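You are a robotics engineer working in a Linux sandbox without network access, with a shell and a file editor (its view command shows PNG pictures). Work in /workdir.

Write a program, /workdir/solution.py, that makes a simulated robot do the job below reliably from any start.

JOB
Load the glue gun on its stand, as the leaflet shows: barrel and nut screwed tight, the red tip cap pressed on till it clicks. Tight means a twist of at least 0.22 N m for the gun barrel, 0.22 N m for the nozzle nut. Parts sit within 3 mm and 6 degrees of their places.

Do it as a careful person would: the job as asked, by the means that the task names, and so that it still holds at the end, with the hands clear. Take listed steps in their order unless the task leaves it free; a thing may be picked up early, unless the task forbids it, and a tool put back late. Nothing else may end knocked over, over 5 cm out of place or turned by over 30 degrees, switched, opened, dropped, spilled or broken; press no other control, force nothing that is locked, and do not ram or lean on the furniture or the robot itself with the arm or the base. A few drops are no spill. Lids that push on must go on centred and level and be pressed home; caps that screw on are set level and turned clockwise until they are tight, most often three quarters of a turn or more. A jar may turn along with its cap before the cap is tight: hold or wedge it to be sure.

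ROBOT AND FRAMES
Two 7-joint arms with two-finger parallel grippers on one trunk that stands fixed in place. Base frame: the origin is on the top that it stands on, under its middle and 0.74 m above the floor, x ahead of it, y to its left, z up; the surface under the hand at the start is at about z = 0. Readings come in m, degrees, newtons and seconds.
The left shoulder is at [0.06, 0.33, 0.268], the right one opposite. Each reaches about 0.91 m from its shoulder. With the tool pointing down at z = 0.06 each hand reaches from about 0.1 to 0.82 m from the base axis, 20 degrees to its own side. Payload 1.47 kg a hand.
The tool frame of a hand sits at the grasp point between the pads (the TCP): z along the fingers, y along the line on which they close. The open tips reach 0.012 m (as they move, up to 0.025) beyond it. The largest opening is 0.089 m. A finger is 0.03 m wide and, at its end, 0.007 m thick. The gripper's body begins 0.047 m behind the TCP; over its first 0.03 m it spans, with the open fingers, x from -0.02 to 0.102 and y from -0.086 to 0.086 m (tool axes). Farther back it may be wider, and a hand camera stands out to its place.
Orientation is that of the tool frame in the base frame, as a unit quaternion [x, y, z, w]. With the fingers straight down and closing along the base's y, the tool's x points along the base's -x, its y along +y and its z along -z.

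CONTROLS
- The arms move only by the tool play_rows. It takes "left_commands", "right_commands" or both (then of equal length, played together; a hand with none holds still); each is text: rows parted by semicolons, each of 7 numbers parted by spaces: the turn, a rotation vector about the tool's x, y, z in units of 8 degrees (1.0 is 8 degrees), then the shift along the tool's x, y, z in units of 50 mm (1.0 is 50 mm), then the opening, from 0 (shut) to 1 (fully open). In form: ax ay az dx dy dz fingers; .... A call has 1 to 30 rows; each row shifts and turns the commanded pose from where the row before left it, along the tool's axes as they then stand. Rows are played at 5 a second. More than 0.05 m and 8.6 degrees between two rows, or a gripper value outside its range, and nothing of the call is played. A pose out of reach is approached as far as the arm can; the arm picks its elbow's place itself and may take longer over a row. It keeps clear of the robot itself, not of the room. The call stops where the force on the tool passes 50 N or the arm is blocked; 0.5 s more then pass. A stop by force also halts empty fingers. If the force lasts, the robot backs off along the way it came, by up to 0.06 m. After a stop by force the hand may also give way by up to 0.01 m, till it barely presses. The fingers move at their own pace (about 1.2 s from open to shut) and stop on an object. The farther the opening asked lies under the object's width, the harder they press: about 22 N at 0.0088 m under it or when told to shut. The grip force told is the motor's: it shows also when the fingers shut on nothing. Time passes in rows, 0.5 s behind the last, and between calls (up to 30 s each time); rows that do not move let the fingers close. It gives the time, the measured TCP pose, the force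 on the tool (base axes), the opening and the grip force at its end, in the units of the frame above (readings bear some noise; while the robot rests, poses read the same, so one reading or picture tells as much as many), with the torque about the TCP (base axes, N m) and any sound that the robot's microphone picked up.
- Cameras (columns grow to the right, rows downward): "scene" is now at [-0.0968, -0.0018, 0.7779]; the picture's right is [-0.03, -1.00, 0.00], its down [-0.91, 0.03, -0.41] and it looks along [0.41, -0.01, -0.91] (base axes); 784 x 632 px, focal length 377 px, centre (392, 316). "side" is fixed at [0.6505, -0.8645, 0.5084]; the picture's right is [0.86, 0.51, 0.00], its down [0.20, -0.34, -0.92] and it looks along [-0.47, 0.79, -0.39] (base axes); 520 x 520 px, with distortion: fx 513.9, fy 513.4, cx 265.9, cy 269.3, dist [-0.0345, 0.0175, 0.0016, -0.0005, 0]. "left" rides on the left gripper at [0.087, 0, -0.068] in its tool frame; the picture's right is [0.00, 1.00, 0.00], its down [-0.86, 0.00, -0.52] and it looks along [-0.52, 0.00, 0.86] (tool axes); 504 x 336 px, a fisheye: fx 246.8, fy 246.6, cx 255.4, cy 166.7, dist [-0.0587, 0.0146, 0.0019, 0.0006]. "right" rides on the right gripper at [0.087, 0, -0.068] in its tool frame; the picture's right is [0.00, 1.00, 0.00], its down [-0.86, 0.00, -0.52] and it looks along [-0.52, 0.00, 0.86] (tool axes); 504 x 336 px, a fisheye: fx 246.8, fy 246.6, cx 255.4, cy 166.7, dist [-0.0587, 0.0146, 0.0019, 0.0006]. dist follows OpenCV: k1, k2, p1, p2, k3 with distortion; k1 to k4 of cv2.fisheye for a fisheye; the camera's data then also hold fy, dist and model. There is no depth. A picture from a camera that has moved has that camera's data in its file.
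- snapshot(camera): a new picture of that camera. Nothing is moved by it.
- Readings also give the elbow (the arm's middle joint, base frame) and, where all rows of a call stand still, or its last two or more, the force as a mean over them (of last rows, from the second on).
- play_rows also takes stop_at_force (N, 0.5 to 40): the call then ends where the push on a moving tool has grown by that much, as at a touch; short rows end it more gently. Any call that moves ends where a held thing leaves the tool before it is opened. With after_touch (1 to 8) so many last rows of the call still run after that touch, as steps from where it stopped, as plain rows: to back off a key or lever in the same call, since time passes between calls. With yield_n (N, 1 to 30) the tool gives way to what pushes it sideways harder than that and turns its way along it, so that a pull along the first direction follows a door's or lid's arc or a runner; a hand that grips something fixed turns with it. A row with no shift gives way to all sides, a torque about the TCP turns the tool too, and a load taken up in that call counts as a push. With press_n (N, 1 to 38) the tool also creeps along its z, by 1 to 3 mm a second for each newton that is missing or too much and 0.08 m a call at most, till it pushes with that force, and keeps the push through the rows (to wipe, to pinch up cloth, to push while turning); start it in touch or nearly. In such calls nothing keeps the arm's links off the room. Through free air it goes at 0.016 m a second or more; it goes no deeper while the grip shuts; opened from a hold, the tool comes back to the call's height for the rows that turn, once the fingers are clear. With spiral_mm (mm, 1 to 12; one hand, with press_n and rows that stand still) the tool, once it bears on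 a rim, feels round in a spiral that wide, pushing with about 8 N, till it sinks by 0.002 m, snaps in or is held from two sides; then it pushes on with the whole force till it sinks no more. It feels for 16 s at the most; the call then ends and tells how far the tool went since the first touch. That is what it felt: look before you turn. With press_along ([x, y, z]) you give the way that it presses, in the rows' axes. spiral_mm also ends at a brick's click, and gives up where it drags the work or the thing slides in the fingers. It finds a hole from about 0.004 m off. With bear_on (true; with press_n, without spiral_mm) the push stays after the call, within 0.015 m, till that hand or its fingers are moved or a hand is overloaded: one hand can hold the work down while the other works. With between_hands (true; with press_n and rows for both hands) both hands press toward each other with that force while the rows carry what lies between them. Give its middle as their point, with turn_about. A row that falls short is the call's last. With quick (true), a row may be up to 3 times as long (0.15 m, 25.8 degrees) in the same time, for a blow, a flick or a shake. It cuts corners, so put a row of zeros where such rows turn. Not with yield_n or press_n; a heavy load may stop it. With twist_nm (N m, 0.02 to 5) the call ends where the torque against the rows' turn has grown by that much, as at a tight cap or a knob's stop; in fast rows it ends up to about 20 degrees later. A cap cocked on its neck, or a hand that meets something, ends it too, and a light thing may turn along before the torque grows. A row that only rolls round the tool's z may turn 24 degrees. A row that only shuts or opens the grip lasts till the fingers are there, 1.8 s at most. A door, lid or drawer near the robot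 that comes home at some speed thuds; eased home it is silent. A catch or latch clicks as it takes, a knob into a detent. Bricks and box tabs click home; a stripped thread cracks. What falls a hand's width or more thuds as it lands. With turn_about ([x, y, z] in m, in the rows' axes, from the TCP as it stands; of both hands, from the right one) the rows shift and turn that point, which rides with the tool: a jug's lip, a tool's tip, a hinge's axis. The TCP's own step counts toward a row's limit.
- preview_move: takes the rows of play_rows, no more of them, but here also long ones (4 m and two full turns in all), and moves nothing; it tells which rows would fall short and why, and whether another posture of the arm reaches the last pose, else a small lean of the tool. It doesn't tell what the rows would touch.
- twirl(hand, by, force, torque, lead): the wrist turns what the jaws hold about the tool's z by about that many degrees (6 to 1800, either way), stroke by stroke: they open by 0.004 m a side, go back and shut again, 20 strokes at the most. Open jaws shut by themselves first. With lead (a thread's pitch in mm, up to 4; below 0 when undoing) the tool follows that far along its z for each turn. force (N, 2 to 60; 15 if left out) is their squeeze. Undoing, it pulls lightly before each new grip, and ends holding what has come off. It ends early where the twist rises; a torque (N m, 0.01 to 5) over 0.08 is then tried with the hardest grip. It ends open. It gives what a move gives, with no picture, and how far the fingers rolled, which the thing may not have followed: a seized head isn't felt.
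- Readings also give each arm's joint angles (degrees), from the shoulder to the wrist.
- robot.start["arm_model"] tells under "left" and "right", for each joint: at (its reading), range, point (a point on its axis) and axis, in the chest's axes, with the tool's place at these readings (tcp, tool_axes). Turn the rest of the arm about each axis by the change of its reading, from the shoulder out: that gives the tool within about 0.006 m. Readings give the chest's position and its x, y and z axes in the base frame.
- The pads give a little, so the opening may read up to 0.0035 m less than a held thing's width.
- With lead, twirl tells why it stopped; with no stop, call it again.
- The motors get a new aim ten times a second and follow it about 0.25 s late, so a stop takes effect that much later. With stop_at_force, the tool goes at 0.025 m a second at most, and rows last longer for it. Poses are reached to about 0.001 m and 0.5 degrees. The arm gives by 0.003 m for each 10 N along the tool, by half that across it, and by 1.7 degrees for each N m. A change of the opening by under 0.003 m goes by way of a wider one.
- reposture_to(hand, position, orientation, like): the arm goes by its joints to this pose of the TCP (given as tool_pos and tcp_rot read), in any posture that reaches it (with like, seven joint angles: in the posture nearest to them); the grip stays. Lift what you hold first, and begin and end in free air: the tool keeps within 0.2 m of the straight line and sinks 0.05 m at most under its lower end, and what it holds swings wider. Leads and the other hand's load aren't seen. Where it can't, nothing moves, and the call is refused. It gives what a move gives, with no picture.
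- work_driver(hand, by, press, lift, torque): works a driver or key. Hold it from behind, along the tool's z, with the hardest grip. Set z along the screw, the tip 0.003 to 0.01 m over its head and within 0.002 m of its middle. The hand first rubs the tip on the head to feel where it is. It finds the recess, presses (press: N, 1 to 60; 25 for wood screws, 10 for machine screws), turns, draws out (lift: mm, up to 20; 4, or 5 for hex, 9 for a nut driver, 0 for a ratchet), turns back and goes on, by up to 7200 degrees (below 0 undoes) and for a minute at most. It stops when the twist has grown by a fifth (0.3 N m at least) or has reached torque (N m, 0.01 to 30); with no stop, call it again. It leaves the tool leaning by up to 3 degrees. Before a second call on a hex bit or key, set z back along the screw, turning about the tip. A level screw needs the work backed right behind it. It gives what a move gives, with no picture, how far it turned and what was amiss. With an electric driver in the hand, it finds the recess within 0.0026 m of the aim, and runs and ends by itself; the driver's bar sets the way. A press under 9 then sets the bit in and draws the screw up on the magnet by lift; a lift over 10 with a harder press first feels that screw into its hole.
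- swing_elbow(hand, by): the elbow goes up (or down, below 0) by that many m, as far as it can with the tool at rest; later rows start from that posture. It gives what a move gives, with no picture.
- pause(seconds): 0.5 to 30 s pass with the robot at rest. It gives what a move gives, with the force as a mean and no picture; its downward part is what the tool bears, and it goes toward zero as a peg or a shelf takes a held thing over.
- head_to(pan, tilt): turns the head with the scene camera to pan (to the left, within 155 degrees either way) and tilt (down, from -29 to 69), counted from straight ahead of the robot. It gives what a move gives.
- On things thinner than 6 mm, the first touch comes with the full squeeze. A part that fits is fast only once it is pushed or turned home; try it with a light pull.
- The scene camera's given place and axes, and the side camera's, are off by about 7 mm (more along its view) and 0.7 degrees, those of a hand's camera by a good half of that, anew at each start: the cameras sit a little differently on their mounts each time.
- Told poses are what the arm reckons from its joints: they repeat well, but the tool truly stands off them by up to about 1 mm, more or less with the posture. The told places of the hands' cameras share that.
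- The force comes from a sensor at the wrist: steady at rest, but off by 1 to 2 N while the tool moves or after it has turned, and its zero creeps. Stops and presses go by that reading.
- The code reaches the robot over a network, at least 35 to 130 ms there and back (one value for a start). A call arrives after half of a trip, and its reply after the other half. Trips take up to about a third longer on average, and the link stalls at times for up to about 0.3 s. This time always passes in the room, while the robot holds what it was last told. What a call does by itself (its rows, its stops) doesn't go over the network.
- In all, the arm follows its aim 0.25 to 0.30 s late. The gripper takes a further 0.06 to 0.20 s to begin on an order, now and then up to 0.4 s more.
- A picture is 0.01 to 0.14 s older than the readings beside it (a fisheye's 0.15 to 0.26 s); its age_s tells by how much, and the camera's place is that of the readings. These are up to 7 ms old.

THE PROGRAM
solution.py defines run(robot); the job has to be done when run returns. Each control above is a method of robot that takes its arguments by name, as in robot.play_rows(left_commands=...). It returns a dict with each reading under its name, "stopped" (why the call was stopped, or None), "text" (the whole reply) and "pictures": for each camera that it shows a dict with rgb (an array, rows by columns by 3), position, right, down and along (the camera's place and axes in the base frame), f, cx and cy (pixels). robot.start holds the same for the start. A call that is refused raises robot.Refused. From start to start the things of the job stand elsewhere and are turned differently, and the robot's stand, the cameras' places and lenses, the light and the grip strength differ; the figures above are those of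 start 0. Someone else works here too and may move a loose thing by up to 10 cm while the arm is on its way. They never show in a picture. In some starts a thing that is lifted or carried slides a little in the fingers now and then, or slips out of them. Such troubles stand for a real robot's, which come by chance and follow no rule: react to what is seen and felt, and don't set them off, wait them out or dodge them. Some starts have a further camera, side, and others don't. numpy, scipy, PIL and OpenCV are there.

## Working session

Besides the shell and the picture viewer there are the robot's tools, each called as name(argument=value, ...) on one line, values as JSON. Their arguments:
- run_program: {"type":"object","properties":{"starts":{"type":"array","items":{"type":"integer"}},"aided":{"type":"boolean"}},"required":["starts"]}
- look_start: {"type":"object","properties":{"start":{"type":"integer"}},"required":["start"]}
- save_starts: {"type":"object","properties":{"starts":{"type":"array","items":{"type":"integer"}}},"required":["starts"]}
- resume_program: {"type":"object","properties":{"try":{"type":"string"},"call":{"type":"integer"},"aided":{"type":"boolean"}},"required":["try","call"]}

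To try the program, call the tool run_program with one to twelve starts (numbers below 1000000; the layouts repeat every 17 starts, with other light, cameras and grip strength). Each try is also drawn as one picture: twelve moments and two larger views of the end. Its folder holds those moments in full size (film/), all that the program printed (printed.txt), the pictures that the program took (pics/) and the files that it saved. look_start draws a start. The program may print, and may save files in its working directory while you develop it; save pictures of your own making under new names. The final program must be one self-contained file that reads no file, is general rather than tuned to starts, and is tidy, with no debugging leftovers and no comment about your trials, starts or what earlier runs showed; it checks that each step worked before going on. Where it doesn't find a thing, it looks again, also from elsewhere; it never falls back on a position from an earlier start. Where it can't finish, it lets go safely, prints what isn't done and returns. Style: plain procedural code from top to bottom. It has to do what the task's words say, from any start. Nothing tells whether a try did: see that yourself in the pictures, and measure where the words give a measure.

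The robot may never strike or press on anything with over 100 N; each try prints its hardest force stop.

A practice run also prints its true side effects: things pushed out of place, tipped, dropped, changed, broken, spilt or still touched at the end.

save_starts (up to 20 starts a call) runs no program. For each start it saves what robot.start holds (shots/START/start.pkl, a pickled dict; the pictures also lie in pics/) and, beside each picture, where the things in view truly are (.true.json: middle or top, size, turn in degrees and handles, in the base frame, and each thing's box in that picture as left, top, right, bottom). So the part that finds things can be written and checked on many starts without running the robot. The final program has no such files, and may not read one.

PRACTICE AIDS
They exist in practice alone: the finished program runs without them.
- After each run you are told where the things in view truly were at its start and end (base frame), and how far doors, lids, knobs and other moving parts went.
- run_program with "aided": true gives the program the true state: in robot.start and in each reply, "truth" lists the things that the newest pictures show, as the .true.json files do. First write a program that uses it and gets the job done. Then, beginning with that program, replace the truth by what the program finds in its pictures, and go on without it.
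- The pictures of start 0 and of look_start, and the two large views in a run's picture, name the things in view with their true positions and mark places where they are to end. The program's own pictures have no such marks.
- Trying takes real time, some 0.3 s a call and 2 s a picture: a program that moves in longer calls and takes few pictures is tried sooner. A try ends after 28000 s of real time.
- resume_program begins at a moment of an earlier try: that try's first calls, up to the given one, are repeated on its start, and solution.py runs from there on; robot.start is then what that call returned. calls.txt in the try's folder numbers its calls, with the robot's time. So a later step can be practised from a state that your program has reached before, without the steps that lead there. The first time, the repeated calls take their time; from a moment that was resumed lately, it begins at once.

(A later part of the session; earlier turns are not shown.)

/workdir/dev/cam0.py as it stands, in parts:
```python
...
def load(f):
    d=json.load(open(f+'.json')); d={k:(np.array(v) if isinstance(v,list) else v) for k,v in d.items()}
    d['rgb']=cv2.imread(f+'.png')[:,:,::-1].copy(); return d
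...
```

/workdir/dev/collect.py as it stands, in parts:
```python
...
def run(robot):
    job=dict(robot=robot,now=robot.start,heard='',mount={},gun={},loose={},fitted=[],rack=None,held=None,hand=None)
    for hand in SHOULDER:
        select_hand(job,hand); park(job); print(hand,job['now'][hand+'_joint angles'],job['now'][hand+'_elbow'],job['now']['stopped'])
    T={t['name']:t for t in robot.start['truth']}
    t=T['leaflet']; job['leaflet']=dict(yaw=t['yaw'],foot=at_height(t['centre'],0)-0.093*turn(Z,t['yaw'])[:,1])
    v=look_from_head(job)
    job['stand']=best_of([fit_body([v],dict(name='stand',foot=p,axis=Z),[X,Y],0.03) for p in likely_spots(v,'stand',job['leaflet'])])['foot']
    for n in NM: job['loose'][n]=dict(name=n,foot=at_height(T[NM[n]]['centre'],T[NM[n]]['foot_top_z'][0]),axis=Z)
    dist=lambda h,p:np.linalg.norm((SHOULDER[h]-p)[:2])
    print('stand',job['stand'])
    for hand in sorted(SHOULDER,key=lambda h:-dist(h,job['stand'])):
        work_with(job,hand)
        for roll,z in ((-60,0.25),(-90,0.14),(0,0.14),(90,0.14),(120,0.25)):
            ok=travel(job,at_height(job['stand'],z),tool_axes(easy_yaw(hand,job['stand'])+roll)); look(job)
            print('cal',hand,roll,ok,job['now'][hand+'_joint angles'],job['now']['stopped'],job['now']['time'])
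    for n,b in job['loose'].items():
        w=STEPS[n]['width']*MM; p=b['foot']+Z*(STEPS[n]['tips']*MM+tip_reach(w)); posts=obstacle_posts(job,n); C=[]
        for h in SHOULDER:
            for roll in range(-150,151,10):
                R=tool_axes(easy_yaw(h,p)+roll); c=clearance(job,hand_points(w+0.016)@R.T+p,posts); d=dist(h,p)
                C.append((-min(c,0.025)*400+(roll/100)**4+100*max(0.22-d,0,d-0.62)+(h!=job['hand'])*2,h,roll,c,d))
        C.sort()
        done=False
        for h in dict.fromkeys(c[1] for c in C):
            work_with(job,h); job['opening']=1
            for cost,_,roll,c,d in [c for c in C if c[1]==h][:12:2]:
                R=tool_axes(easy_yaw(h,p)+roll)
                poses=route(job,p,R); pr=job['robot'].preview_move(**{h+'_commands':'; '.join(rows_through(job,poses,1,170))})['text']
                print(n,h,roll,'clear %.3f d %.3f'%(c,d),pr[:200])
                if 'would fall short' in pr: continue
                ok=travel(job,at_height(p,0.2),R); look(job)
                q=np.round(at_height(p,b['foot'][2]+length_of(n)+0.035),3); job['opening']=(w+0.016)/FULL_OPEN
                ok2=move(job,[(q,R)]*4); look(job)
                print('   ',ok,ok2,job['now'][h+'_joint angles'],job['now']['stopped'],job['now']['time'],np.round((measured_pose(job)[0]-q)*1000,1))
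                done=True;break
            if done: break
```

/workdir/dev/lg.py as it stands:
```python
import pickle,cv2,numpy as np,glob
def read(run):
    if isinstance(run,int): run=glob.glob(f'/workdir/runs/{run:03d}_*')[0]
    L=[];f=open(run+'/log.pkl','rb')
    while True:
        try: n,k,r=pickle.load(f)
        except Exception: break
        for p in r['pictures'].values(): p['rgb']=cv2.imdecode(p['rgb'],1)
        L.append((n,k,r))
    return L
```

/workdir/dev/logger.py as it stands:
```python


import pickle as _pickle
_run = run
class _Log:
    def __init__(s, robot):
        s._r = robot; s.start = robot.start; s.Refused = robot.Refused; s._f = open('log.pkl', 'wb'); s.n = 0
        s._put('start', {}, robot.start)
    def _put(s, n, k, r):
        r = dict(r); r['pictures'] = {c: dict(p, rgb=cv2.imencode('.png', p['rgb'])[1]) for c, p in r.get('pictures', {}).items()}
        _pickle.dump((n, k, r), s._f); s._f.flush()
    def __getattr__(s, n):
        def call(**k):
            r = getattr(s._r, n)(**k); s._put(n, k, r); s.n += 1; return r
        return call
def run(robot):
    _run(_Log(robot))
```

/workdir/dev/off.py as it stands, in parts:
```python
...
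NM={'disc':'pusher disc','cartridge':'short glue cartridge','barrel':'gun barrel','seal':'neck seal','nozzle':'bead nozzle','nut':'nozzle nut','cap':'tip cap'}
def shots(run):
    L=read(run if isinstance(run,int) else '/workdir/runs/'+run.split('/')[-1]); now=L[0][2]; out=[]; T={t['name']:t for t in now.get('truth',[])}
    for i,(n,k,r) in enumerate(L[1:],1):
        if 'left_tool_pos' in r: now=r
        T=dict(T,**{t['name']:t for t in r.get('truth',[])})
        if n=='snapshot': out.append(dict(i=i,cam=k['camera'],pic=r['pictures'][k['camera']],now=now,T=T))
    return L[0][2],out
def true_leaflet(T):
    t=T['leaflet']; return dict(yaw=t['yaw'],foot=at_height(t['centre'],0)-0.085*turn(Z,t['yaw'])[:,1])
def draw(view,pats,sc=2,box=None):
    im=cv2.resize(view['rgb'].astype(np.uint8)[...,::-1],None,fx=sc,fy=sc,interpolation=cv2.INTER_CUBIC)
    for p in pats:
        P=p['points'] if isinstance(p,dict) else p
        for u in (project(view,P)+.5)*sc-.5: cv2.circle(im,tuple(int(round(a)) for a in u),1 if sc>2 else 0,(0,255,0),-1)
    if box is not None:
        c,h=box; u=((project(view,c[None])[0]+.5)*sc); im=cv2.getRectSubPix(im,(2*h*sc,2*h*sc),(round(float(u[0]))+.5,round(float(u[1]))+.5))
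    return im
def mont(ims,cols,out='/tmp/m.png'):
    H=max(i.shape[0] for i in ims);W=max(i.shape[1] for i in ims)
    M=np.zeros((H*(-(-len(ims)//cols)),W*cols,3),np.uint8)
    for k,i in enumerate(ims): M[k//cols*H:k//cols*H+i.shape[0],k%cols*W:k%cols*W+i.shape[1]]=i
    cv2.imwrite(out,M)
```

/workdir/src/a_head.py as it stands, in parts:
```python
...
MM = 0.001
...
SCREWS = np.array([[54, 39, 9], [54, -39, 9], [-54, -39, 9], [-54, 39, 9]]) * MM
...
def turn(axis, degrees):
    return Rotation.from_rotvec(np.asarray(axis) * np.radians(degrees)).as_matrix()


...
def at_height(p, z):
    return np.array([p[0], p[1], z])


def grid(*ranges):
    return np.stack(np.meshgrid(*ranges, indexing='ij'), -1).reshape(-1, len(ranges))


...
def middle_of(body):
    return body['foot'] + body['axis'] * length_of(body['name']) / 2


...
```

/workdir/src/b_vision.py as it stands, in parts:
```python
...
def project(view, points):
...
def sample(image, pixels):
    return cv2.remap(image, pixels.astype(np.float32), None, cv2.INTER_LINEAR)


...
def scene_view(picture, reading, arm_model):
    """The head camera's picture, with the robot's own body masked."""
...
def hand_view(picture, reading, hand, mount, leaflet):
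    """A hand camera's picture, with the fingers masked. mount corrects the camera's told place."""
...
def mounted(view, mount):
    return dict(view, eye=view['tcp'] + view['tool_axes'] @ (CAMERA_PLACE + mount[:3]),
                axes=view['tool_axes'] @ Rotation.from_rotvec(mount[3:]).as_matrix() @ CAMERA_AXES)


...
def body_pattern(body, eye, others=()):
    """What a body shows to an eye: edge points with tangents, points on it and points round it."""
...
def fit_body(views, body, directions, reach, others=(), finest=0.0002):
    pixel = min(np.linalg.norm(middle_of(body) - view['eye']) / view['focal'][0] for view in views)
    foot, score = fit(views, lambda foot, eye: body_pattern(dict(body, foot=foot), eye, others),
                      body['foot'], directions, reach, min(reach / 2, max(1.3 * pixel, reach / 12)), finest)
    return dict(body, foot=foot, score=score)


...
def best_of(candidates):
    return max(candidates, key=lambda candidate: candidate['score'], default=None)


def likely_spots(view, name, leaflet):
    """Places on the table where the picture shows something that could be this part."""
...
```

```bash
cd /workdir && cat > src/b2_find.py <<'EOF'


# ---------------------------------------------------------------- calibrating on the stand

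def screw_map(view, place, reach, step):
    """How much each spot round a place looks like a screw head: a dark socket in a bright ring."""
    span = np.arange(-round(reach / step), round(reach / step) + 1) * step
    spots = (place + grid(span, span, [0])).reshape(len(span), len(span), 3)
    pixels = project(view, spots)
    light = sample(view['light'], pixels)
    socket = cv2.GaussianBlur(light, (0, 0), 1.9 * MM / step) - cv2.GaussianBlur(light, (0, 0), 1.1 * MM / step)
    return spots, socket * cv2.erode(sample(view['free'], pixels), np.ones((9, 9)))


def sight_screws(views, stand):
    """Finds the stand's turn and, for each view and screw, the screw's pixel."""
    maps = [cv2.dilate(screw_map(view, at_height(stand, SCREWS[0, 2]), 0.11, MM / 2)[1], np.ones((11, 11)))
            for view in views]
    shifts = grid(np.arange(-35, 36), np.arange(-35, 36), [0]) * MM

    def scores_at(yaw):
        cells = ((0.11 + SCREWS @ turn(Z, yaw).T + shifts[:, None]) * 2 / MM).round().astype(int)
        return np.array([np.sort(socket[cells[..., 0], cells[..., 1]])[:, :2].sum(axis=1) for socket in maps])

    yaw = max(range(180), key=lambda yaw: scores_at(yaw).max(axis=1).sum())
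    sightings = []
    for view, shift in zip(views, shifts[scores_at(yaw).argmax(axis=1)]):
        for screw in SCREWS:
            spots, socket = screw_map(view, stand + shift + turn(Z, yaw) @ screw, 0.0115, MM / 10)
            spots, socket = spots[65:-65, 65:-65].reshape(-1, 3), socket[65:-65, 65:-65].ravel()
            if socket.max() > 0.01:
                sightings.append((view, screw, project(view, spots[socket.argmax()])))
    return yaw, sightings


def solve_mount(views, stand):
    """Gives the camera's mounting error and the gun's axis, or None if the screws don't agree."""
    yaw, sightings = sight_screws(views, stand)

    def misses(x):
        place, rotation = at_height(x[6:8], 0), turn(Z, x[8])
        seen = [project(mounted(view, x[:6]), place + rotation @ screw) - pixel for view, screw, pixel in sightings]
        return np.concatenate([x[:3] / 0.05, x[3:6] / 0.05, *seen])

    x = np.r_[np.zeros(6), stand[:2], yaw]
    for loss in ('soft_l1', 'cauchy'):
        x = least_squares(misses, x, loss=loss, f_scale=0.4, x_scale='jac').x
    agreeing = (np.linalg.norm(misses(x)[6:].reshape(-1, 2), axis=1) < 1).sum()
    return (x[:6], at_height(x[6:8], 0)) if agreeing >= 15 else None
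EOF
cat > dev/t2.py <<'EOF'
from off import *
for run in sys.argv[1:]:
    st,S=shots(run); T=S[-1]['T']; L=true_leaflet(T)
    v=scene_view(S[0]['pic'],S[0]['now'],st['arm_model'])
    stand=best_of([fit_body([v],dict(name='stand',foot=p,axis=Z),[X,Y],0.03) for p in likely_spots(v,'stand',L)])['foot']
    M={};G_={}
    for G in (S[1:6],S[6:11]):
        h=G[0]['cam']; t0=time.time()
        V=[hand_view(s['pic'],s['now'],h,np.zeros(6),L) for s in G]
        x,g=solve_mount(V,stand); M[h]=x[:6];G_[h]=g
        print(run,h,x[:3]*1000,np.degrees(x[3:6]),g*1000,'%.1fs'%(time.time()-t0))
    pickle.dump((M,G_),open(f'/workdir/runs/{run}/cal.pkl','wb'))
    for s in S[11:]:
            h=s['cam']; V=hand_view(s['pic'],s['now'],h,M[h],L); n=min(NM,key=lambda n:np.linalg.norm((S[0]['T'].get(NM[n],T[NM[n]])['centre']-V['tcp'])[:2])); t=s['T'][NM[n]]; f=at_height(t['centre'],t['foot_top_z'][0])
            b=fit_body([V],dict(name=n,foot=f,axis=Z),[X,Y],0.01)
            print(f"  {n} {h} tool {(V['tool_axes'].T@(b['foot']-f))[:2]*1000} {b['score']:.2f}",end='' if V['tcp'][2]>0.19 else '\n')
EOF
cd dev && python3 t2.py 008_start0 008_start8 008_start14 008_start16
```

```text
008_start0 left [-3.59 -0.11 -4.86] [-0.   -0.39 -0.03] [ 281.63 -114.47    0.  ] 0.9s
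008_start0 right [-3.92  3.97  1.86] [ 0.12 -0.22  0.02] [ 281.11 -114.7     0.  ] 0.9s
  disc right tool [-0.08 -0.63] 1.21  disc right tool [-0.01 -0.09] 0.97
  cartridge right tool [-0.72 -0.03] 0.70  cartridge right tool [-1.59  0.02] 0.46
  barrel left tool [-0.82 -0.11] 0.63  barrel left tool [-0.74  0.  ] 0.58
  seal right tool [-1.27  0.17] 1.04  seal right tool [-5.19 -0.03] 0.72
  nozzle right tool [-2.19 -0.19] 0.61  nozzle right tool [-0.33  0.03] 0.45
  nut left tool [-0.3 -0.2] 0.98  nut left tool [-1.26  0.4 ] 0.87
  cap right tool [-0.39 -0.55] 0.97  cap right tool [ 0.81 -0.33] 0.90
008_start8 right [-1.64 -3.09  5.07] [-0.44 -0.02 -0.06] [309.65 142.59   0.  ] 1.0s
008_start8 left [ 3.84 -2.05  0.02] [ 0.19 -0.81  0.11] [309.99 142.54   0.  ] 0.9s
  disc left tool [ 1.07 -0.09] 1.19  disc left tool [1.46 0.09] 0.96
  cartridge left tool [-0.62  0.77] 0.61  cartridge left tool [-1.28  0.31] 0.40
  barrel left tool [-0.37  0.69] 0.65  barrel left tool [0.16 0.17] 0.70
  seal left tool [ 0.97 -0.3 ] 1.01  seal left tool [1.36 0.34] 0.99
  nozzle left tool [ 0.34 -0.41] 0.22  nozzle left tool [-0.02  0.61] 0.14
  nut left tool [0.05 0.44] 1.00  nut left tool [-0.38  0.77] 0.90
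  cap left tool [-0.38  0.54] 1.04  cap left tool [-0.57  0.18] 0.85
008_start14 left [-6.67  0.24 12.51] [-0.19 -0.11 -0.07] [ 281.36 -114.36    0.  ] 1.0s
008_start14 right [ 0.61 -1.8  -5.13] [-0.35  0.14 -0.05] [ 281.1  -114.88    0.  ] 0.9s
  disc right tool [0.33 0.97] 1.20  disc right tool [1.12 0.64] 1.01
  cartridge right tool [-0.2   0.02] 0.73  cartridge right tool [-2.07 -0.28] 0.57
  barrel right tool [ 0.13 -0.05] 0.62  barrel right tool [-0.29  0.12] 0.66
  seal right tool [-0.7   0.61] 1.06  seal right tool [-0.44  0.15] 1.01
  nozzle right tool [ 7.51 -6.11] 0.28  nozzle right tool [ 7.21 -3.26] 0.21
  nut right tool [-0.64  0.47] 1.00  nut right tool [-1.21  0.79] 0.92
  cap right tool [-1.43 -0.32] 1.03  cap right tool [-1.64 -0.37] 0.93
008_start16 left [ 2.31 -3.54 -3.12] [-0.23 -0.33 -0.01] [ 217.45 -180.02    0.  ] 1.0s
008_start16 right [0.68 0.13 2.36] [ 0.03 -0.39  0.02] [ 217.82 -179.78    0.  ] 0.9s
  disc right tool [-0.16  0.32] 1.16  disc right tool [-0.32 -0.11] 0.94
  cartridge right tool [-0.11  0.08] 0.67  cartridge right tool [1.74 0.17] 0.60
  barrel right tool [ 0.67 -0.29] 0.64  barrel right tool [ 1.11 -0.14] 0.56
  seal right tool [-0.13  0.16] 0.97  seal right tool [ 0.83 -0.08] 0.85
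  nozzle right tool [-1.49 -0.46] 0.41  nozzle right tool [ 0.08 -0.2 ] 0.27
  nut right tool [-0.82  0.16] 0.96  nut right tool [-0.06  0.26] 0.87
  cap right tool [-0.14  0.17] 1.06  cap right tool [ 1.76 -0.08] 0.90
```

```bash
cd /workdir/dev && cat > t5.py <<'EOF'
from off import *
ims=[];names=sys.argv[1].split(',')
for n in names:
  for run in sys.argv[2:]:
    st,S=shots(run); T=S[-1]['T']; L=true_leaflet(T); M,G=pickle.load(open(f'/workdir/runs/{run}/cal.pkl','rb'))
    t=T[NM[n]]; f=at_height(t['centre'],t['foot_top_z'][0])
    for s in S[11:]:
        h=s['cam']
        if np.linalg.norm((f-s['now'][h+'_tool_pos'])[:2])<0.01 and s['now'][h+'_tool_pos'][2]<0.19:
            V=hand_view(s['pic'],s['now'],h,M[h],L); b=dict(name=n,foot=f,axis=Z); print(t)
            ims+=[draw(V,[],4,(middle_of(b),60)),draw(V,[body_pattern(b,V['eye'])],4,(middle_of(b),60))]
mont(ims,4)
EOF
python3 t5.py nozzle,cartridge 008_start0 008_start8 008_start14 008_start16 | cut -c1-330
```

```text
{'name': 'bead nozzle', 'centre': [0.431, -0.132, 0.034], 'size': [0.022, 0.022, 0.068], 'yaw': 26.0, 'tilt': 0, 'foot_top_z': [0.0, 0.068]}
{'name': 'bead nozzle', 'centre': [0.301, 0.256, 0.034], 'size': [0.022, 0.022, 0.068], 'yaw': 31.0, 'tilt': 0, 'foot_top_z': [0.0, 0.068]}
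{'name': 'bead nozzle', 'centre': [0.156, -0.066, 0.008], 'size': [0.022, 0.022, 0.068], 'yaw': 56.0, 'tilt': 97, 'foot_top_z': [-0.01, 0.025]}
{'name': 'bead nozzle', 'centre': [0.304, -0.307, 0.034], 'size': [0.022, 0.022, 0.068], 'yaw': -49.0, 'tilt': 0, 'foot_top_z': [0.0, 0.068]}
{'name': 'short glue cartridge', 'centre': [0.201, 0.069, 0.051], 'size': [0.04, 0.04, 0.102], 'yaw': 149.0, 'tilt': 0, 'foot_top_z': [0.0, 0.102]}
{'name': 'short glue cartridge', 'centre': [0.521, 0.369, 0.051], 'size': [0.04, 0.04, 0.102], 'yaw': 13.0, 'tilt': 0, 'foot_top_z': [0.0, 0.102]}
{'name': 'short glue cartridge', 'centre': [0.189, -0.229, 0.051], 'size': [0.04, 0.04, 0.102], 'yaw': 45.0, 'tilt': 0, 'foot_top_z': [0.0, 0.102]}
{'name': 'short glue cartridge', 'centre': [0.258, -0.042, 0.051], 'size': [0.04, 0.04, 0.102], 'yaw': 64.0, 'tilt': 0, 'foot_top_z': [0.0, 0.102]}
```

View /tmp/m.png

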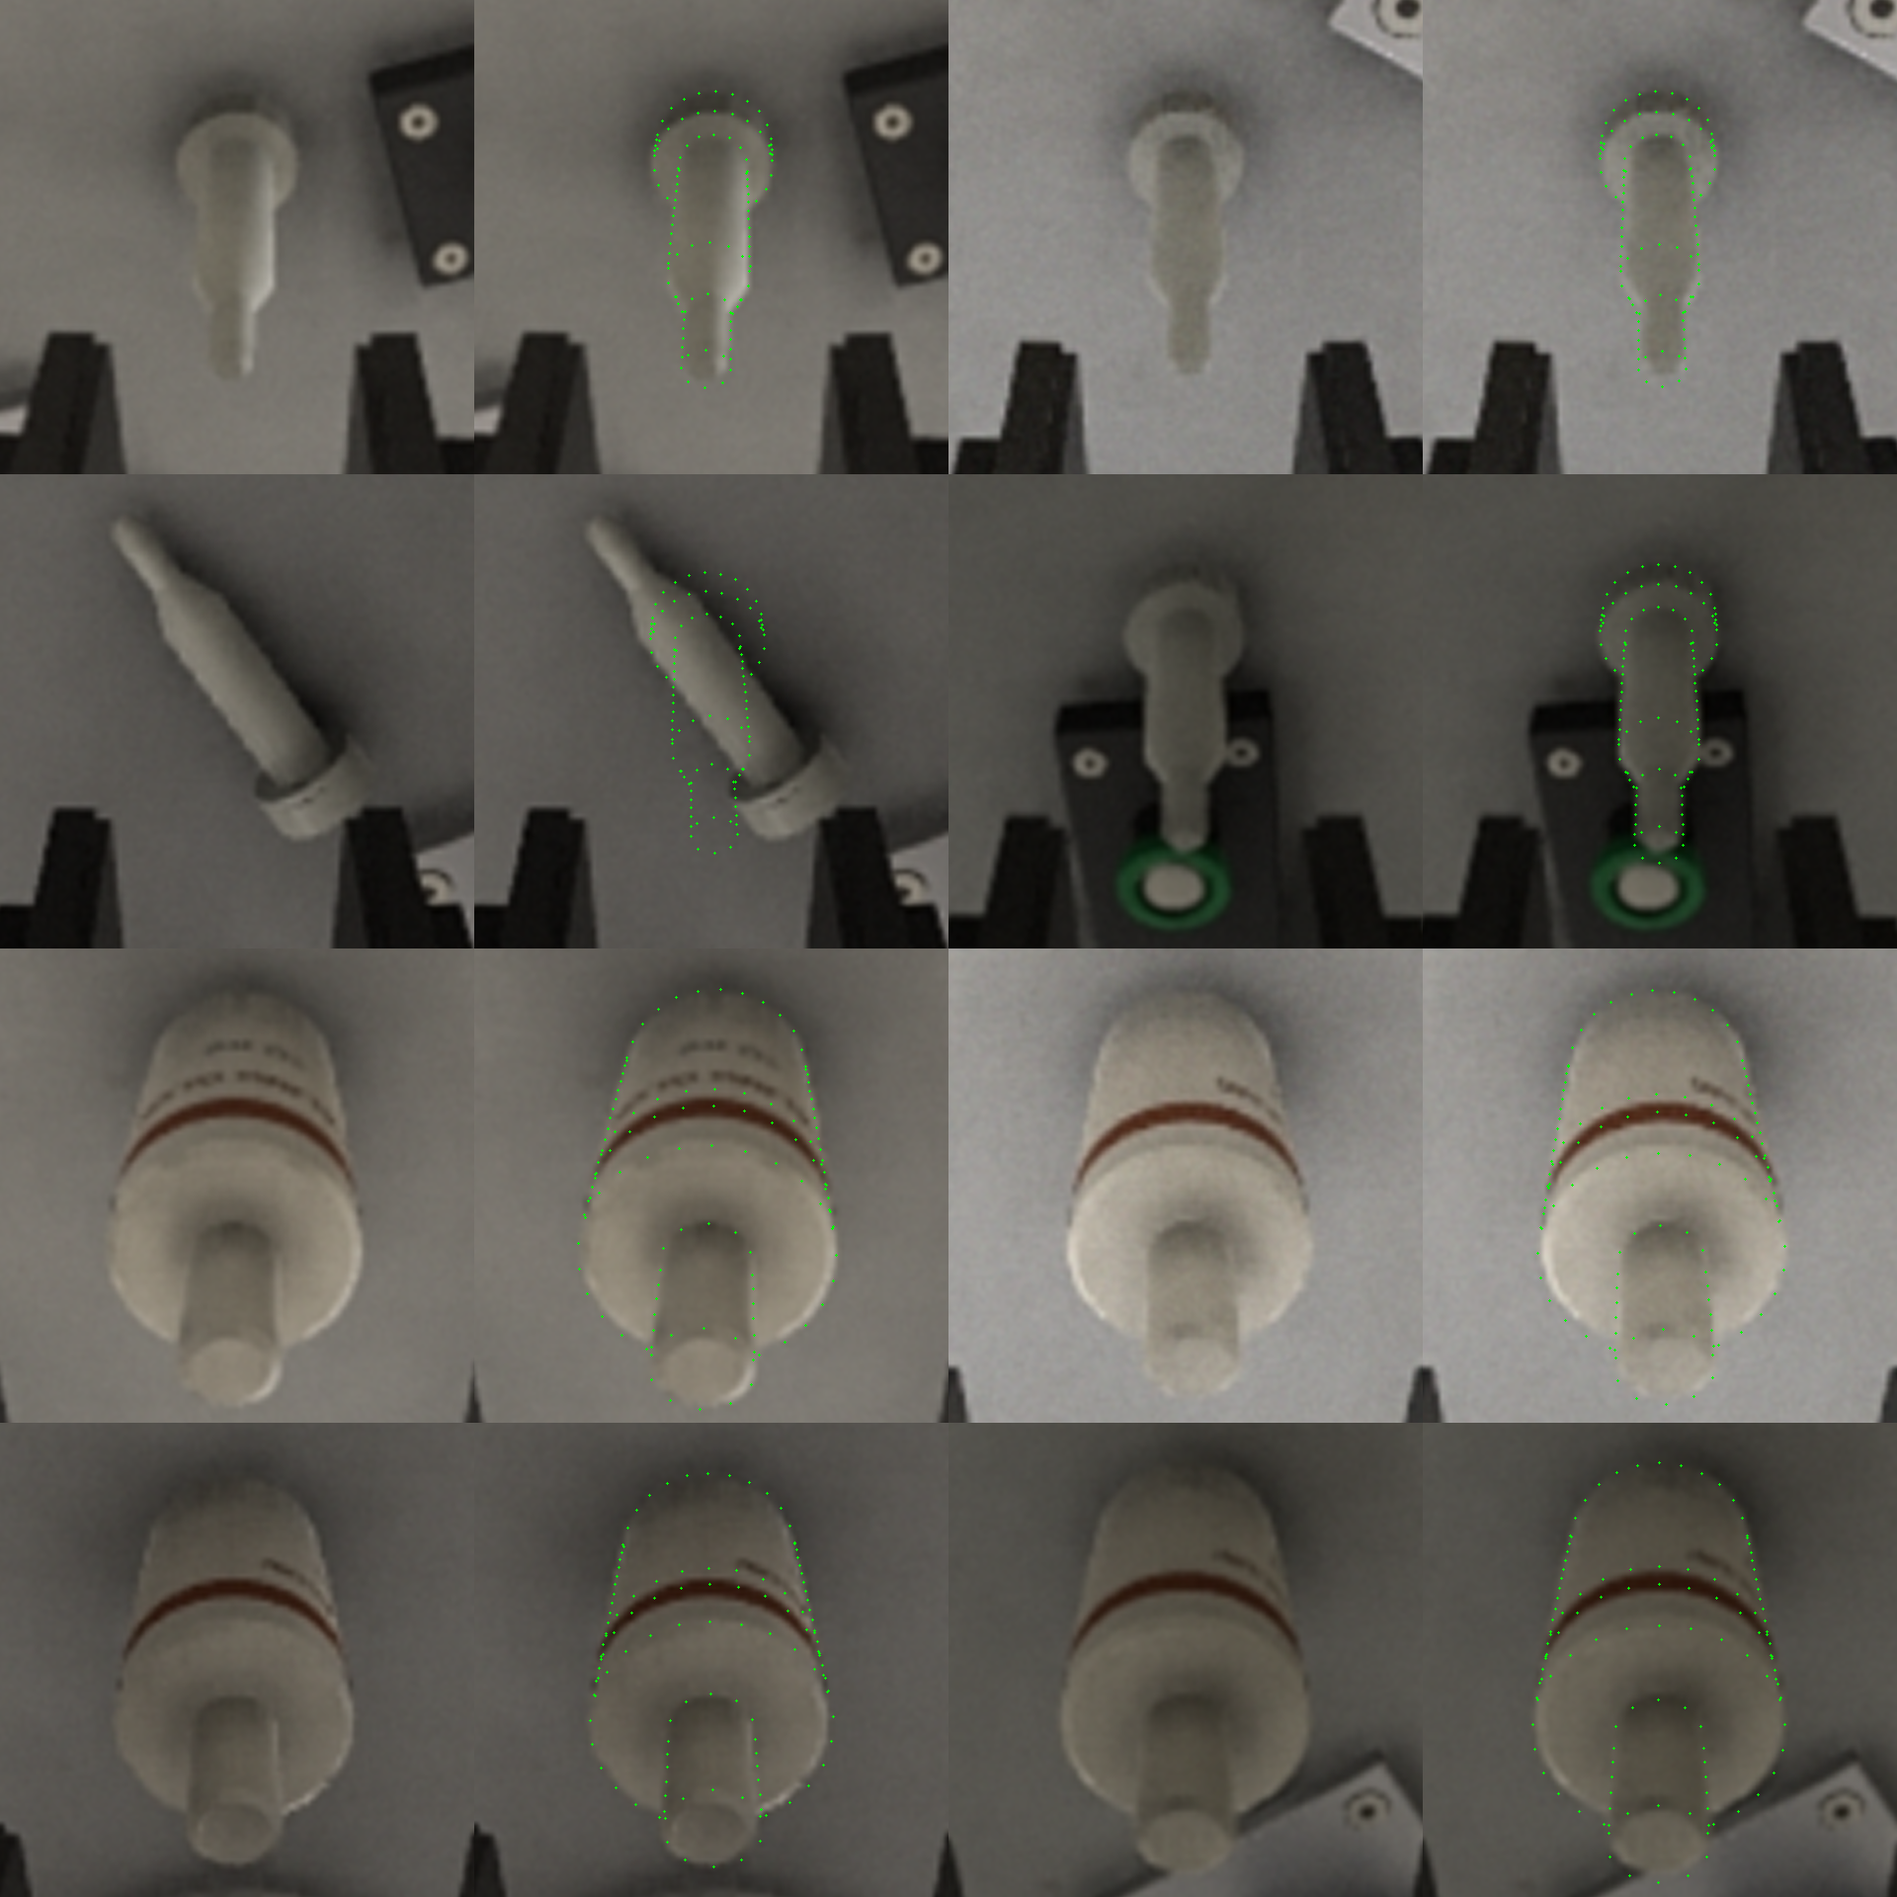

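```bash
cd /workdir && python3 - <<'EOF'
s=open('dev/collect.py').read()
s=s.replace("max(0.22-d,0,d-0.62)+(h!=job['hand'])*2","max(0.15-d,0,d-0.62)+(h!=job['hand'])*5")
s=s.replace("; print(hand,job['now'][hand+'_joint angles'],job['now'][hand+'_elbow'],job['now']['stopped'])","")
s=s.replace("            print('cal',","            if not ok: print('cal',")
s=s.replace("                print('   ',ok,ok2","                if not(ok and ok2): print('   ',ok,ok2")
s=s.replace("print(n,h,roll,'clear %.3f d %.3f'%(c,d),pr[:200])","print(n,h[0],roll,'%.0f %.0f'%(c*1000,d*1000),pr[26:110] if 'short' in pr else '',end='|')")
s=s.replace("    print('stand',job['stand'])\n","")
open('dev/collect.py','w').write(s)
EOF
cat src/a_head.py src/b_vision.py src/c_motion.py dev/collect.py dev/logger.py > solution.py
```

```text
(no output)
```

run_program(starts=[1,2,3,4,5,6,9,10,11,12,13,32], aided=true)

```text
start 1: the program ran to its end; ended at 113 s after 65 calls; force stops 0; side effects: none; picture: runs/009_start1/film.png
truly, at the start (base frame, m): pusher disc middle [0.343, -0.232, 0.009], turned 28.0 degrees; short glue cartridge middle [0.133, 0.114, 0.051], turned 17.0 degrees; neck seal middle [0.46, -0.18, 0.027], turned -45.0 degrees; bead nozzle middle [0.326, -0.334, 0.034], turned 174.0 degrees; gun barrel middle [0.461, -0.084, 0.05], turned -145.0 degrees; nozzle nut middle [0.355, -0.036, 0.015], turned 24.0 degrees; tip cap middle [0.286, -0.4, 0.01], turned 151.0 degrees; leaflet middle [0.541, 0.062, 0.133], turned -47.0 degrees
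truly, at the end (base frame, m): pusher disc middle [0.343, -0.232, 0.009], turned 28.0 degrees; short glue cartridge middle [0.133, 0.114, 0.051], turned 17.0 degrees; neck seal middle [0.46, -0.18, 0.027], turned -45.0 degrees; bead nozzle middle [0.326, -0.334, 0.034], turned 174.0 degrees; gun barrel middle [0.461, -0.084, 0.05], turned -145.0 degrees; nozzle nut middle [0.355, -0.036, 0.015], turned 24.0 degrees; tip cap middle [0.286, -0.4, 0.01], turned 151.0 degrees
disc r -60 30 299 |cartridge r 0 57 450 |barrel r -20 28 470 |seal r -70 24 427 |nozzle r 0 37 266 |nut r 0 7 416 |cap r -60 27 237 |

start 2: the program ran to its end; ended at 117 s after 77 calls; force stops 0; side effects: none; picture: runs/009_start2/film.png
truly, at the start (base frame, m): pusher disc middle [0.391, -0.08, 0.009], turned -102.0 degrees; short glue cartridge middle [0.144, -0.212, 0.051], turned 131.0 degrees; neck seal middle [0.482, -0.208, 0.015], turned -46.0 degrees; bead nozzle middle [0.349, -0.031, 0.034], turned 64.0 degrees; gun barrel middle [0.19, 0.036, 0.05], turned 3.0 degrees; nozzle nut middle [0.535, -0.325, 0.015], turned 168.0 degrees; tip cap middle [0.369, -0.185, 0.01], turned 144.0 degrees; leaflet middle [0.503, 0.086, 0.133], turned -43.0 degrees
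truly, at the end (base frame, m): pusher disc middle [0.391, -0.08, 0.009], turned -102.0 degrees; short glue cartridge middle [0.144, -0.212, 0.051], turned 131.0 degrees; neck seal middle [0.482, -0.208, 0.015], turned -46.0 degrees; bead nozzle middle [0.349, -0.031, 0.034], turned 64.0 degrees; gun barrel middle [0.19, 0.036, 0.05], turned 3.0 degrees; nozzle nut middle [0.535, -0.325, 0.015], turned 168.0 degrees; tip cap middle [0.369, -0.185, 0.01], turned 144.0 degrees; leaflet middle [0.503, 0.086, 0.133], turned -43.0 degrees
disc r -40 12 415 |cartridge r -10 18 145 t: row 14 (row 14: joint 2, 4 at its end (1 is at the shoulder); short by 0.02 m and|cartridge r -50 17 145 t: row 14 (row 14: joint 2, 4 at its end (1 is at the shoulder); short by 0.021 m an|cartridge r 0 17 145 t: row 14 (row 14: joint 2, 4 at its end (1 is at the shoulder); short by 0.02 m and|cartridge r 40 17 145 t: row 14 (row 14: joint 2, 4 at its end (1 is at the shoulder); short by 0.02 m and|cartridge r -20 14 145 t: row 14 (row 14: joint 2, 4 at its end (1 is at the shoulder); short by 0.02 m and|cartridge r 30 14 145 t: row 14 (row 14: joint 2, 4 at its end (1 is at the shoulder); short by 0.02 m and|cartridge l 90 17 548 : row 14 (row 14: the arm would meet the other arm; short by 0.153 m and 0.0 degrees|cartridge l 100 15 548 : row 14 (row 14: the arm would meet the other arm; short by 0.15 m and 0.0 degrees;|cartridge l 0 11 548 : row 14 (row 14: the arm would meet the other arm; short by 0.242 m and 0.0 degrees|cartridge l 130 17 548 : row 14 (row 14: the arm would meet the other arm; short by 0.149 m and 0.0 degrees|cartridge l -100 12 548 : row 14 (row 14: the arm would meet the other arm; short by 0.234 m and 0.0 degrees|cartridge l 140 17 548 : row 14 (row 14: the arm would meet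 the other arm; short by 0.14 m and 0.0 degrees;|barrel l 0 57 321 |seal r 0 49 439 |nozzle r 0 13 416 |nut r 0 49 475 |cap r -60 26 341 |

start 3: the program ran to its end; ended at 107 s after 63 calls; force stops 0; side effects: none; picture: runs/009_start3/film.png
truly, at the start (base frame, m): pusher disc middle [0.347, 0.028, 0.009], turned -73.0 degrees; short glue cartridge middle [0.248, 0.112, 0.051], turned 39.0 degrees; neck seal middle [0.46, -0.18, 0.027], turned -45.0 degrees; bead nozzle middle [0.504, -0.343, 0.034], turned 9.0 degrees; gun barrel middle [0.151, -0.018, 0.05], turned 175.0 degrees; nozzle nut middle [0.386, -0.264, 0.015], turned -151.0 degrees; tip cap middle [0.567, -0.136, 0.01], turned 45.0 degrees; leaflet middle [0.5, 0.104, 0.133], turned -45.0 degrees
truly, at the end (base frame, m): pusher disc middle [0.347, 0.028, 0.009], turned -73.0 degrees; short glue cartridge middle [0.248, 0.112, 0.051], turned 39.0 degrees; neck seal middle [0.46, -0.18, 0.027], turned -45.0 degrees; bead nozzle middle [0.504, -0.343, 0.034], turned 9.0 degrees; gun barrel middle [0.151, -0.018, 0.05], turned 175.0 degrees; nozzle nut middle [0.386, -0.264, 0.015], turned -151.0 degrees; tip cap middle [0.567, -0.136, 0.01], turned 45.0 degrees; leaflet middle [0.5, 0.104, 0.133], turned -45.0 degrees
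disc r -60 25 459 |cartridge r 0 32 480 |barrel r -30 31 325 |seal r 0 64 427 |nozzle r 0 87 444 |nut r 0 47 333 |cap r 0 4 543 |

start 4: the program ran to its end; ended at 103 s after 64 calls; force stops 0; side effects: none; picture: runs/009_start4/film.png
truly, at the start (base frame, m): pusher disc middle [0.169, -0.059, 0.009], turned -147.0 degrees; short glue cartridge middle [0.3, 0.029, 0.051], turned -105.0 degrees; neck seal middle [0.46, -0.18, 0.027], turned -45.0 degrees; bead nozzle middle [0.53, -0.168, 0.034], turned -32.0 degrees; gun barrel middle [0.155, 0.067, 0.05], turned -141.0 degrees; nozzle nut middle [0.403, -0.385, 0.015], turned -114.0 degrees; tip cap middle [0.405, -0.202, 0.01], turned -147.0 degrees; leaflet middle [0.52, 0.04, 0.133], turned -46.0 degrees
truly, at the end (base frame, m): pusher disc middle [0.169, -0.059, 0.009], turned -147.0 degrees; short glue cartridge middle [0.3, 0.029, 0.051], turned -105.0 degrees; neck seal middle [0.46, -0.18, 0.027], turned -45.0 degrees; bead nozzle middle [0.53, -0.168, 0.034], turned -32.0 degrees; gun barrel middle [0.155, 0.067, 0.05], turned -141.0 degrees; nozzle nut middle [0.403, -0.385, 0.015], turned -114.0 degrees; tip cap middle [0.405, -0.202, 0.01], turned -147.0 degrees; leaflet middle [0.52, 0.04, 0.133], turned -46.0 degrees
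disc r -70 21 292 |cartridge r -10 25 432 |barrel r 0 44 408 |seal r 0 31 427 |nozzle r -110 22 497 |nut r 0 106 347 |    True False [1.8, -4.8, -11.4, 153.5, -2.3, 30.9, 1.3] None 97.0 [ 1.9 -2.   1.4]
cap r 30 25 368 |

start 5: the program ran to its end; ended at 109 s after 64 calls; force stops 0; side effects: none; picture: runs/009_start5/film.png
truly, at the start (base frame, m): pusher disc middle [0.115, -0.077, 0.009], turned -72.0 degrees; short glue cartridge middle [0.215, -0.038, 0.051], turned -23.0 degrees; neck seal middle [0.398, -0.252, 0.027], turned -90.0 degrees; bead nozzle middle [0.471, -0.244, 0.034], turned 50.0 degrees; gun barrel middle [0.384, 0.207, 0.05], turned -63.0 degrees; nozzle nut middle [0.452, -0.009, 0.015], turned 13.0 degrees; tip cap middle [0.264, -0.401, 0.01], turned 144.0 degrees; leaflet middle [0.613, -0.089, 0.133], turned -93.0 degrees
truly, at the end (base frame, m): pusher disc middle [0.073, -0.124, 0.009], turned -74.0 degrees; short glue cartridge middle [0.215, -0.038, 0.051], turned -23.0 degrees; neck seal middle [0.398, -0.252, 0.027], turned -90.0 degrees; bead nozzle middle [0.471, -0.244, 0.034], turned 50.0 degrees; gun barrel middle [0.384, 0.207, 0.05], turned -63.0 degrees; nozzle nut middle [0.452, -0.009, 0.015], turned 13.0 degrees; tip cap middle [0.264, -0.401, 0.01], turned 144.0 degrees
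disc r -110 23 259 |cartridge r -70 26 331 |barrel r 0 115 627 |seal r 0 33 347 |nozzle r -70 15 420 |nut r 10 26 507 |cap r 0 88 216 |

start 6: the program ran to its end; ended at 108 s after 73 calls; force stops 0; side effects: none; picture: runs/009_start6/film.png
truly, at the start (base frame, m): pusher disc middle [0.261, -0.171, 0.009], turned 66.0 degrees; short glue cartridge middle [0.46, -0.026, 0.051], turned 65.0 degrees; neck seal middle [0.398, -0.252, 0.027], turned -90.0 degrees; bead nozzle middle [0.35, -0.191, 0.034], turned -61.0 degrees; gun barrel middle [0.368, 0.228, 0.05], turned -16.0 degrees; nozzle nut middle [0.211, -0.252, 0.015], turned -146.0 degrees; tip cap middle [0.451, -0.127, 0.01], turned 160.0 degrees; leaflet middle [0.621, -0.055, 0.133], turned -89.0 degrees
truly, at the end (base frame, m): pusher disc middle [0.261, -0.171, 0.009], turned 66.0 degrees; short glue cartridge middle [0.46, -0.026, 0.051], turned 65.0 degrees; neck seal middle [0.398, -0.252, 0.027], turned -90.0 degrees; bead nozzle middle [0.35, -0.191, 0.034], turned -61.0 degrees; gun barrel middle [0.368, 0.228, 0.05], turned -16.0 degrees; nozzle nut middle [0.211, -0.252, 0.015], turned -146.0 degrees; tip cap middle [0.407, -0.182, 0.01], turned 159.0 degrees; leaflet middle [0.621, -0.055, 0.133], turned -89.0 degrees
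disc r 20 11 256 |cartridge r 0 28 502 |barrel r 0 119 637 |seal r -20 27 347 |nozzle r 80 19 322 |nut r 0 34 170 t: row 14 (row 14: joint 2, 4 at its end (1 is at the shoulder); short by 0.012 m an|nut r 10 31 170 t: row 14 (row 14: joint 2, 4 at its end (1 is at the shoulder); short by 0.012 m an|nut r 20 39 170 t: row 14 (row 14: joint 2, 4 at its end (1 is at the shoulder); short by 0.012 m an|nut r 30 39 170 t: row 14 (row 14: joint 2, 4 at its end (1 is at the shoulder); short by 0.01 m and|nut r 40 41 170 t: row 14 (row 14: joint 2, 4 at its end (1 is at the shoulder); short by 0.01 m and|nut r 50 42 170 t: row 14 (row 14: joint 2, 4 at its end (1 is at the shoulder); short by 0.012 m an|nut l 0 32 601 : row 10, 11, 12, 13, 14 (row 10: the arm would meet the other arm; short by 0.019 m|nut l 10 34 601 : row 10, 11, 12, 13, 14 (row 10: the arm would meet the other arm; short by 0.02 m |nut l 20 33 601 : row 10, 11, 12, 13, 14 (row 10: the arm would meet the other arm; short by 0.019 m|nut l 30 32 601 : row 10, 11, 12, 13, 14 (row 10: the arm would meet the other arm; short by 0.02 m |nut l 50 37 601 : row 10, 11, 12, 13, 14 (row 10: the arm would meet the other arm; short by 0.019 m|nut l 70 35 601 : row 10, 11, 12, 13, 14 (row 10: the arm would meet the other arm; short by 0.019 m|cap l 0 27 601 |

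start 9: the program ran to its end; ended at 109 s after 63 calls; force stops 0; side effects: none; picture: runs/009_start9/film.png
truly, at the start (base frame, m): pusher disc middle [0.419, -0.078, 0.009], turned -8.0 degrees; short glue cartridge middle [0.198, 0.029, 0.051], turned 78.0 degrees; neck seal middle [0.499, -0.219, 0.015], turned -66.0 degrees; bead nozzle middle [0.491, -0.283, 0.034], turned -80.0 degrees; gun barrel middle [0.327, -0.009, 0.05], turned 6.0 degrees; nozzle nut middle [0.41, -0.234, 0.015], turned -96.0 degrees; tip cap middle [0.217, -0.045, 0.01], turned 180.0 degrees; leaflet middle [0.502, 0.102, 0.133], turned -47.0 degrees
truly, at the end (base frame, m): pusher disc middle [0.419, -0.078, 0.009], turned -8.0 degrees; short glue cartridge middle [0.198, 0.029, 0.051], turned 78.0 degrees; neck seal middle [0.499, -0.219, 0.015], turned -66.0 degrees; bead nozzle middle [0.491, -0.283, 0.034], turned -80.0 degrees; gun barrel middle [0.327, -0.009, 0.05], turned 6.0 degrees; nozzle nut middle [0.41, -0.234, 0.015], turned -96.0 degrees; tip cap middle [0.217, -0.045, 0.01], turned 180.0 degrees; leaflet middle [0.502, 0.102, 0.133], turned -47.0 degrees
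disc r -30 29 439 |cartridge r 0 37 385 |barrel r 0 35 418 |seal r 40 26 453 |nozzle r 40 27 434 |nut r 0 36 363 |cap r 80 7 325 |

start 10: the program ran to its end; ended at 105 s after 63 calls; force stops 0; side effects: none; picture: runs/009_start10/film.png
truly, at the start (base frame, m): pusher disc middle [0.134, -0.03, 0.009], turned -20.0 degrees; short glue cartridge middle [0.219, 0.049, 0.051], turned -73.0 degrees; neck seal middle [0.46, -0.18, 0.027], turned -45.0 degrees; bead nozzle middle [0.24, -0.248, 0.034], turned -43.0 degrees; gun barrel middle [0.358, 0.01, 0.05], turned 91.0 degrees; nozzle nut middle [0.599, -0.29, 0.015], turned -115.0 degrees; tip cap middle [0.389, -0.139, 0.01], turned -16.0 degrees; leaflet middle [0.51, 0.092, 0.133], turned -42.0 degrees
truly, at the end (base frame, m): pusher disc middle [0.134, -0.03, 0.009], turned -20.0 degrees; short glue cartridge middle [0.219, 0.049, 0.051], turned -73.0 degrees; neck seal middle [0.46, -0.18, 0.027], turned -45.0 degrees; bead nozzle middle [0.24, -0.248, 0.034], turned -43.0 degrees; gun barrel middle [0.358, 0.01, 0.05], turned 91.0 degrees; nozzle nut middle [0.599, -0.29, 0.015], turned -115.0 degrees; tip cap middle [0.389, -0.139, 0.01], turned -16.0 degrees; leaflet middle [0.51, 0.092, 0.133], turned -42.0 degrees
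disc r -90 22 309 |cartridge r 0 46 411 |barrel r 0 28 452 |seal r 0 40 427 |nozzle r 0 33 198 |nut r 0 85 540 |cap r -40 16 380 |

start 11: the program ran to its end; ended at 111 s after 64 calls; force stops 0; side effects: none; picture: runs/009_start11/film.png
truly, at the start (base frame, m): pusher disc middle [0.408, -0.109, 0.009], turned -109.0 degrees; short glue cartridge middle [0.345, 0.044, 0.051], turned 19.0 degrees; neck seal middle [0.482, -0.211, 0.015], turned -48.0 degrees; bead nozzle middle [0.523, -0.117, 0.034], turned -135.0 degrees; gun barrel middle [0.218, 0.045, 0.05], turned -89.0 degrees; nozzle nut middle [0.119, -0.011, 0.015], turned -174.0 degrees; tip cap middle [0.353, -0.27, 0.01], turned -149.0 degrees; leaflet middle [0.5, 0.104, 0.133], turned -45.0 degrees
truly, at the end (base frame, m): pusher disc middle [0.408, -0.109, 0.009], turned -109.0 degrees; short glue cartridge middle [0.345, 0.044, 0.051], turned 19.0 degrees; neck seal middle [0.482, -0.211, 0.015], turned -48.0 degrees; bead nozzle middle [0.523, -0.117, 0.034], turned -135.0 degrees; gun barrel middle [0.218, 0.045, 0.05], turned -89.0 degrees; nozzle nut middle [0.119, -0.011, 0.015], turned -174.0 degrees; tip cap middle [0.353, -0.27, 0.01], turned -149.0 degrees; leaflet middle [0.5, 0.104, 0.133], turned -45.0 degrees
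disc r -10 19 412 |cartridge r 40 29 470 |barrel r 0 31 407 |seal r 0 39 438 |nozzle r -30 21 510 |nut r 50 5 324 |cap r 0 46 299 |

start 12: the program ran to its end; ended at 109 s after 72 calls; force stops 0; side effects: none; picture: runs/009_start12/film.png
truly, at the start (base frame, m): pusher disc middle [0.606, 0.271, 0.009], turned -53.0 degrees; short glue cartridge middle [0.366, 0.268, 0.051], turned -133.0 degrees; neck seal middle [0.245, -0.035, 0.027], turned -135.0 degrees; bead nozzle middle [0.33, -0.039, 0.034], turned -38.0 degrees; gun barrel middle [0.481, 0.215, 0.05], turned -101.0 degrees; nozzle nut middle [0.233, 0.03, 0.015], turned -64.0 degrees; tip cap middle [0.175, 0.237, 0.01], turned -6.0 degrees; leaflet middle [0.562, -0.014, 0.133], turned -133.0 degrees
truly, at the end (base frame, m): pusher disc middle [0.606, 0.271, 0.009], turned -53.0 degrees; short glue cartridge middle [0.366, 0.268, 0.051], turned -133.0 degrees; neck seal middle [0.245, -0.035, 0.027], turned -135.0 degrees; bead nozzle middle [0.33, -0.039, 0.034], turned -38.0 degrees; gun barrel middle [0.481, 0.215, 0.05], turned -101.0 degrees; nozzle nut middle [0.233, 0.03, 0.015], turned -64.0 degrees; tip cap middle [0.175, 0.237, 0.01], turned -6.0 degrees
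disc l 0 31 549 |cartridge l 0 30 312 |barrel l 0 55 436 |seal l 10 25 409 |nozzle l -40 32 457 |nut l -50 30 346 |cap l -60 22 148 : row 14 (row 14: joint 2, 4 at its end (1 is at the shoulder); short by 0.061 m and|cap l -10 21 148 : row 14 (row 14: joint 2, 4 at its end (1 is at the shoulder); short by 0.06 m and |cap l -50 20 148 : row 14 (row 14: joint 2, 4 at its end (1 is at the shoulder); short by 0.057 m and|cap l 0 20 148 : row 14 (row 14: joint 2, 4 at its end (1 is at the shoulder); short by 0.061 m and|cap l 40 20 148 : row 14 (row 14: joint 2, 4 at its end (1 is at the shoulder); short by 0.06 m and |cap l -80 20 148 : row 14 (row 14: joint 2, 4 at its end (1 is at the shoulder); short by 0.061 m and|cap r -60 22 579 |

start 13: the program ran to its end; ended at 104 s after 63 calls; force stops 0; side effects: none; picture: runs/009_start13/film.png
truly, at the start (base frame, m): pusher disc middle [0.391, 0.085, 0.009], turned 49.0 degrees; short glue cartridge middle [0.379, -0.073, 0.051], turned -90.0 degrees; neck seal middle [0.398, -0.352, 0.027], turned -90.0 degrees; bead nozzle middle [0.317, -0.45, 0.034], turned 173.0 degrees; gun barrel middle [0.456, -0.096, 0.05], turned 137.0 degrees; nozzle nut middle [0.267, -0.083, 0.015], turned 60.0 degrees; tip cap middle [0.309, -0.305, 0.01], turned 125.0 degrees; leaflet middle [0.622, -0.158, 0.133], turned -90.0 degrees
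truly, at the end (base frame, m): pusher disc middle [0.433, 0.004, 0.009], turned 49.0 degrees; short glue cartridge middle [0.379, -0.073, 0.051], turned -90.0 degrees; neck seal middle [0.398, -0.352, 0.027], turned -90.0 degrees; bead nozzle middle [0.317, -0.45, 0.034], turned 173.0 degrees; gun barrel middle [0.456, -0.096, 0.05], turned 137.0 degrees; nozzle nut middle [0.267, -0.083, 0.015], turned 60.0 degrees; tip cap middle [0.309, -0.305, 0.01], turned 125.0 degrees; leaflet middle [0.622, -0.158, 0.133], turned -90.0 degrees
disc r 0 76 531 |cartridge r -30 26 410 |barrel r -10 27 460 |seal r 0 59 339 |nozzle r 0 57 284 |nut r 70 25 322 |cap r 70 24 250 |

start 32: the program ran to its end; ended at 106 s after 64 calls; force stops 0; side effects: none; picture: runs/009_start32/film.png
truly, at the start (base frame, m): pusher disc middle [0.417, -0.05, 0.009], turned 93.0 degrees; short glue cartridge middle [0.315, 0.042, 0.051], turned 53.0 degrees; neck seal middle [0.495, -0.217, 0.019], turned -24.0 degrees; bead nozzle middle [0.416, -0.25, 0.034], turned 9.0 degrees; gun barrel middle [0.148, 0.038, 0.05], turned 30.0 degrees; nozzle nut middle [0.16, -0.174, 0.015], turned -75.0 degrees; tip cap middle [0.529, -0.348, 0.01], turned -134.0 degrees; leaflet middle [0.5, 0.104, 0.133], turned -45.0 degrees
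truly, at the end (base frame, m): pusher disc middle [0.417, -0.05, 0.009], turned 93.0 degrees; short glue cartridge middle [0.315, 0.042, 0.051], turned 53.0 degrees; neck seal middle [0.495, -0.217, 0.019], turned -24.0 degrees; bead nozzle middle [0.416, -0.25, 0.034], turned 9.0 degrees; gun barrel middle [0.148, 0.038, 0.05], turned 30.0 degrees; nozzle nut middle [0.16, -0.174, 0.015], turned -75.0 degrees; tip cap middle [0.529, -0.348, 0.01], turned -134.0 degrees; leaflet middle [0.5, 0.104, 0.133], turned -45.0 degrees
disc r -50 29 454 |cartridge r 0 32 451 |barrel r -10 30 378 |seal r 0 44 449 |nozzle r 0 59 365 |nut r 0 22 185 |cap r 0 64 469 |
```

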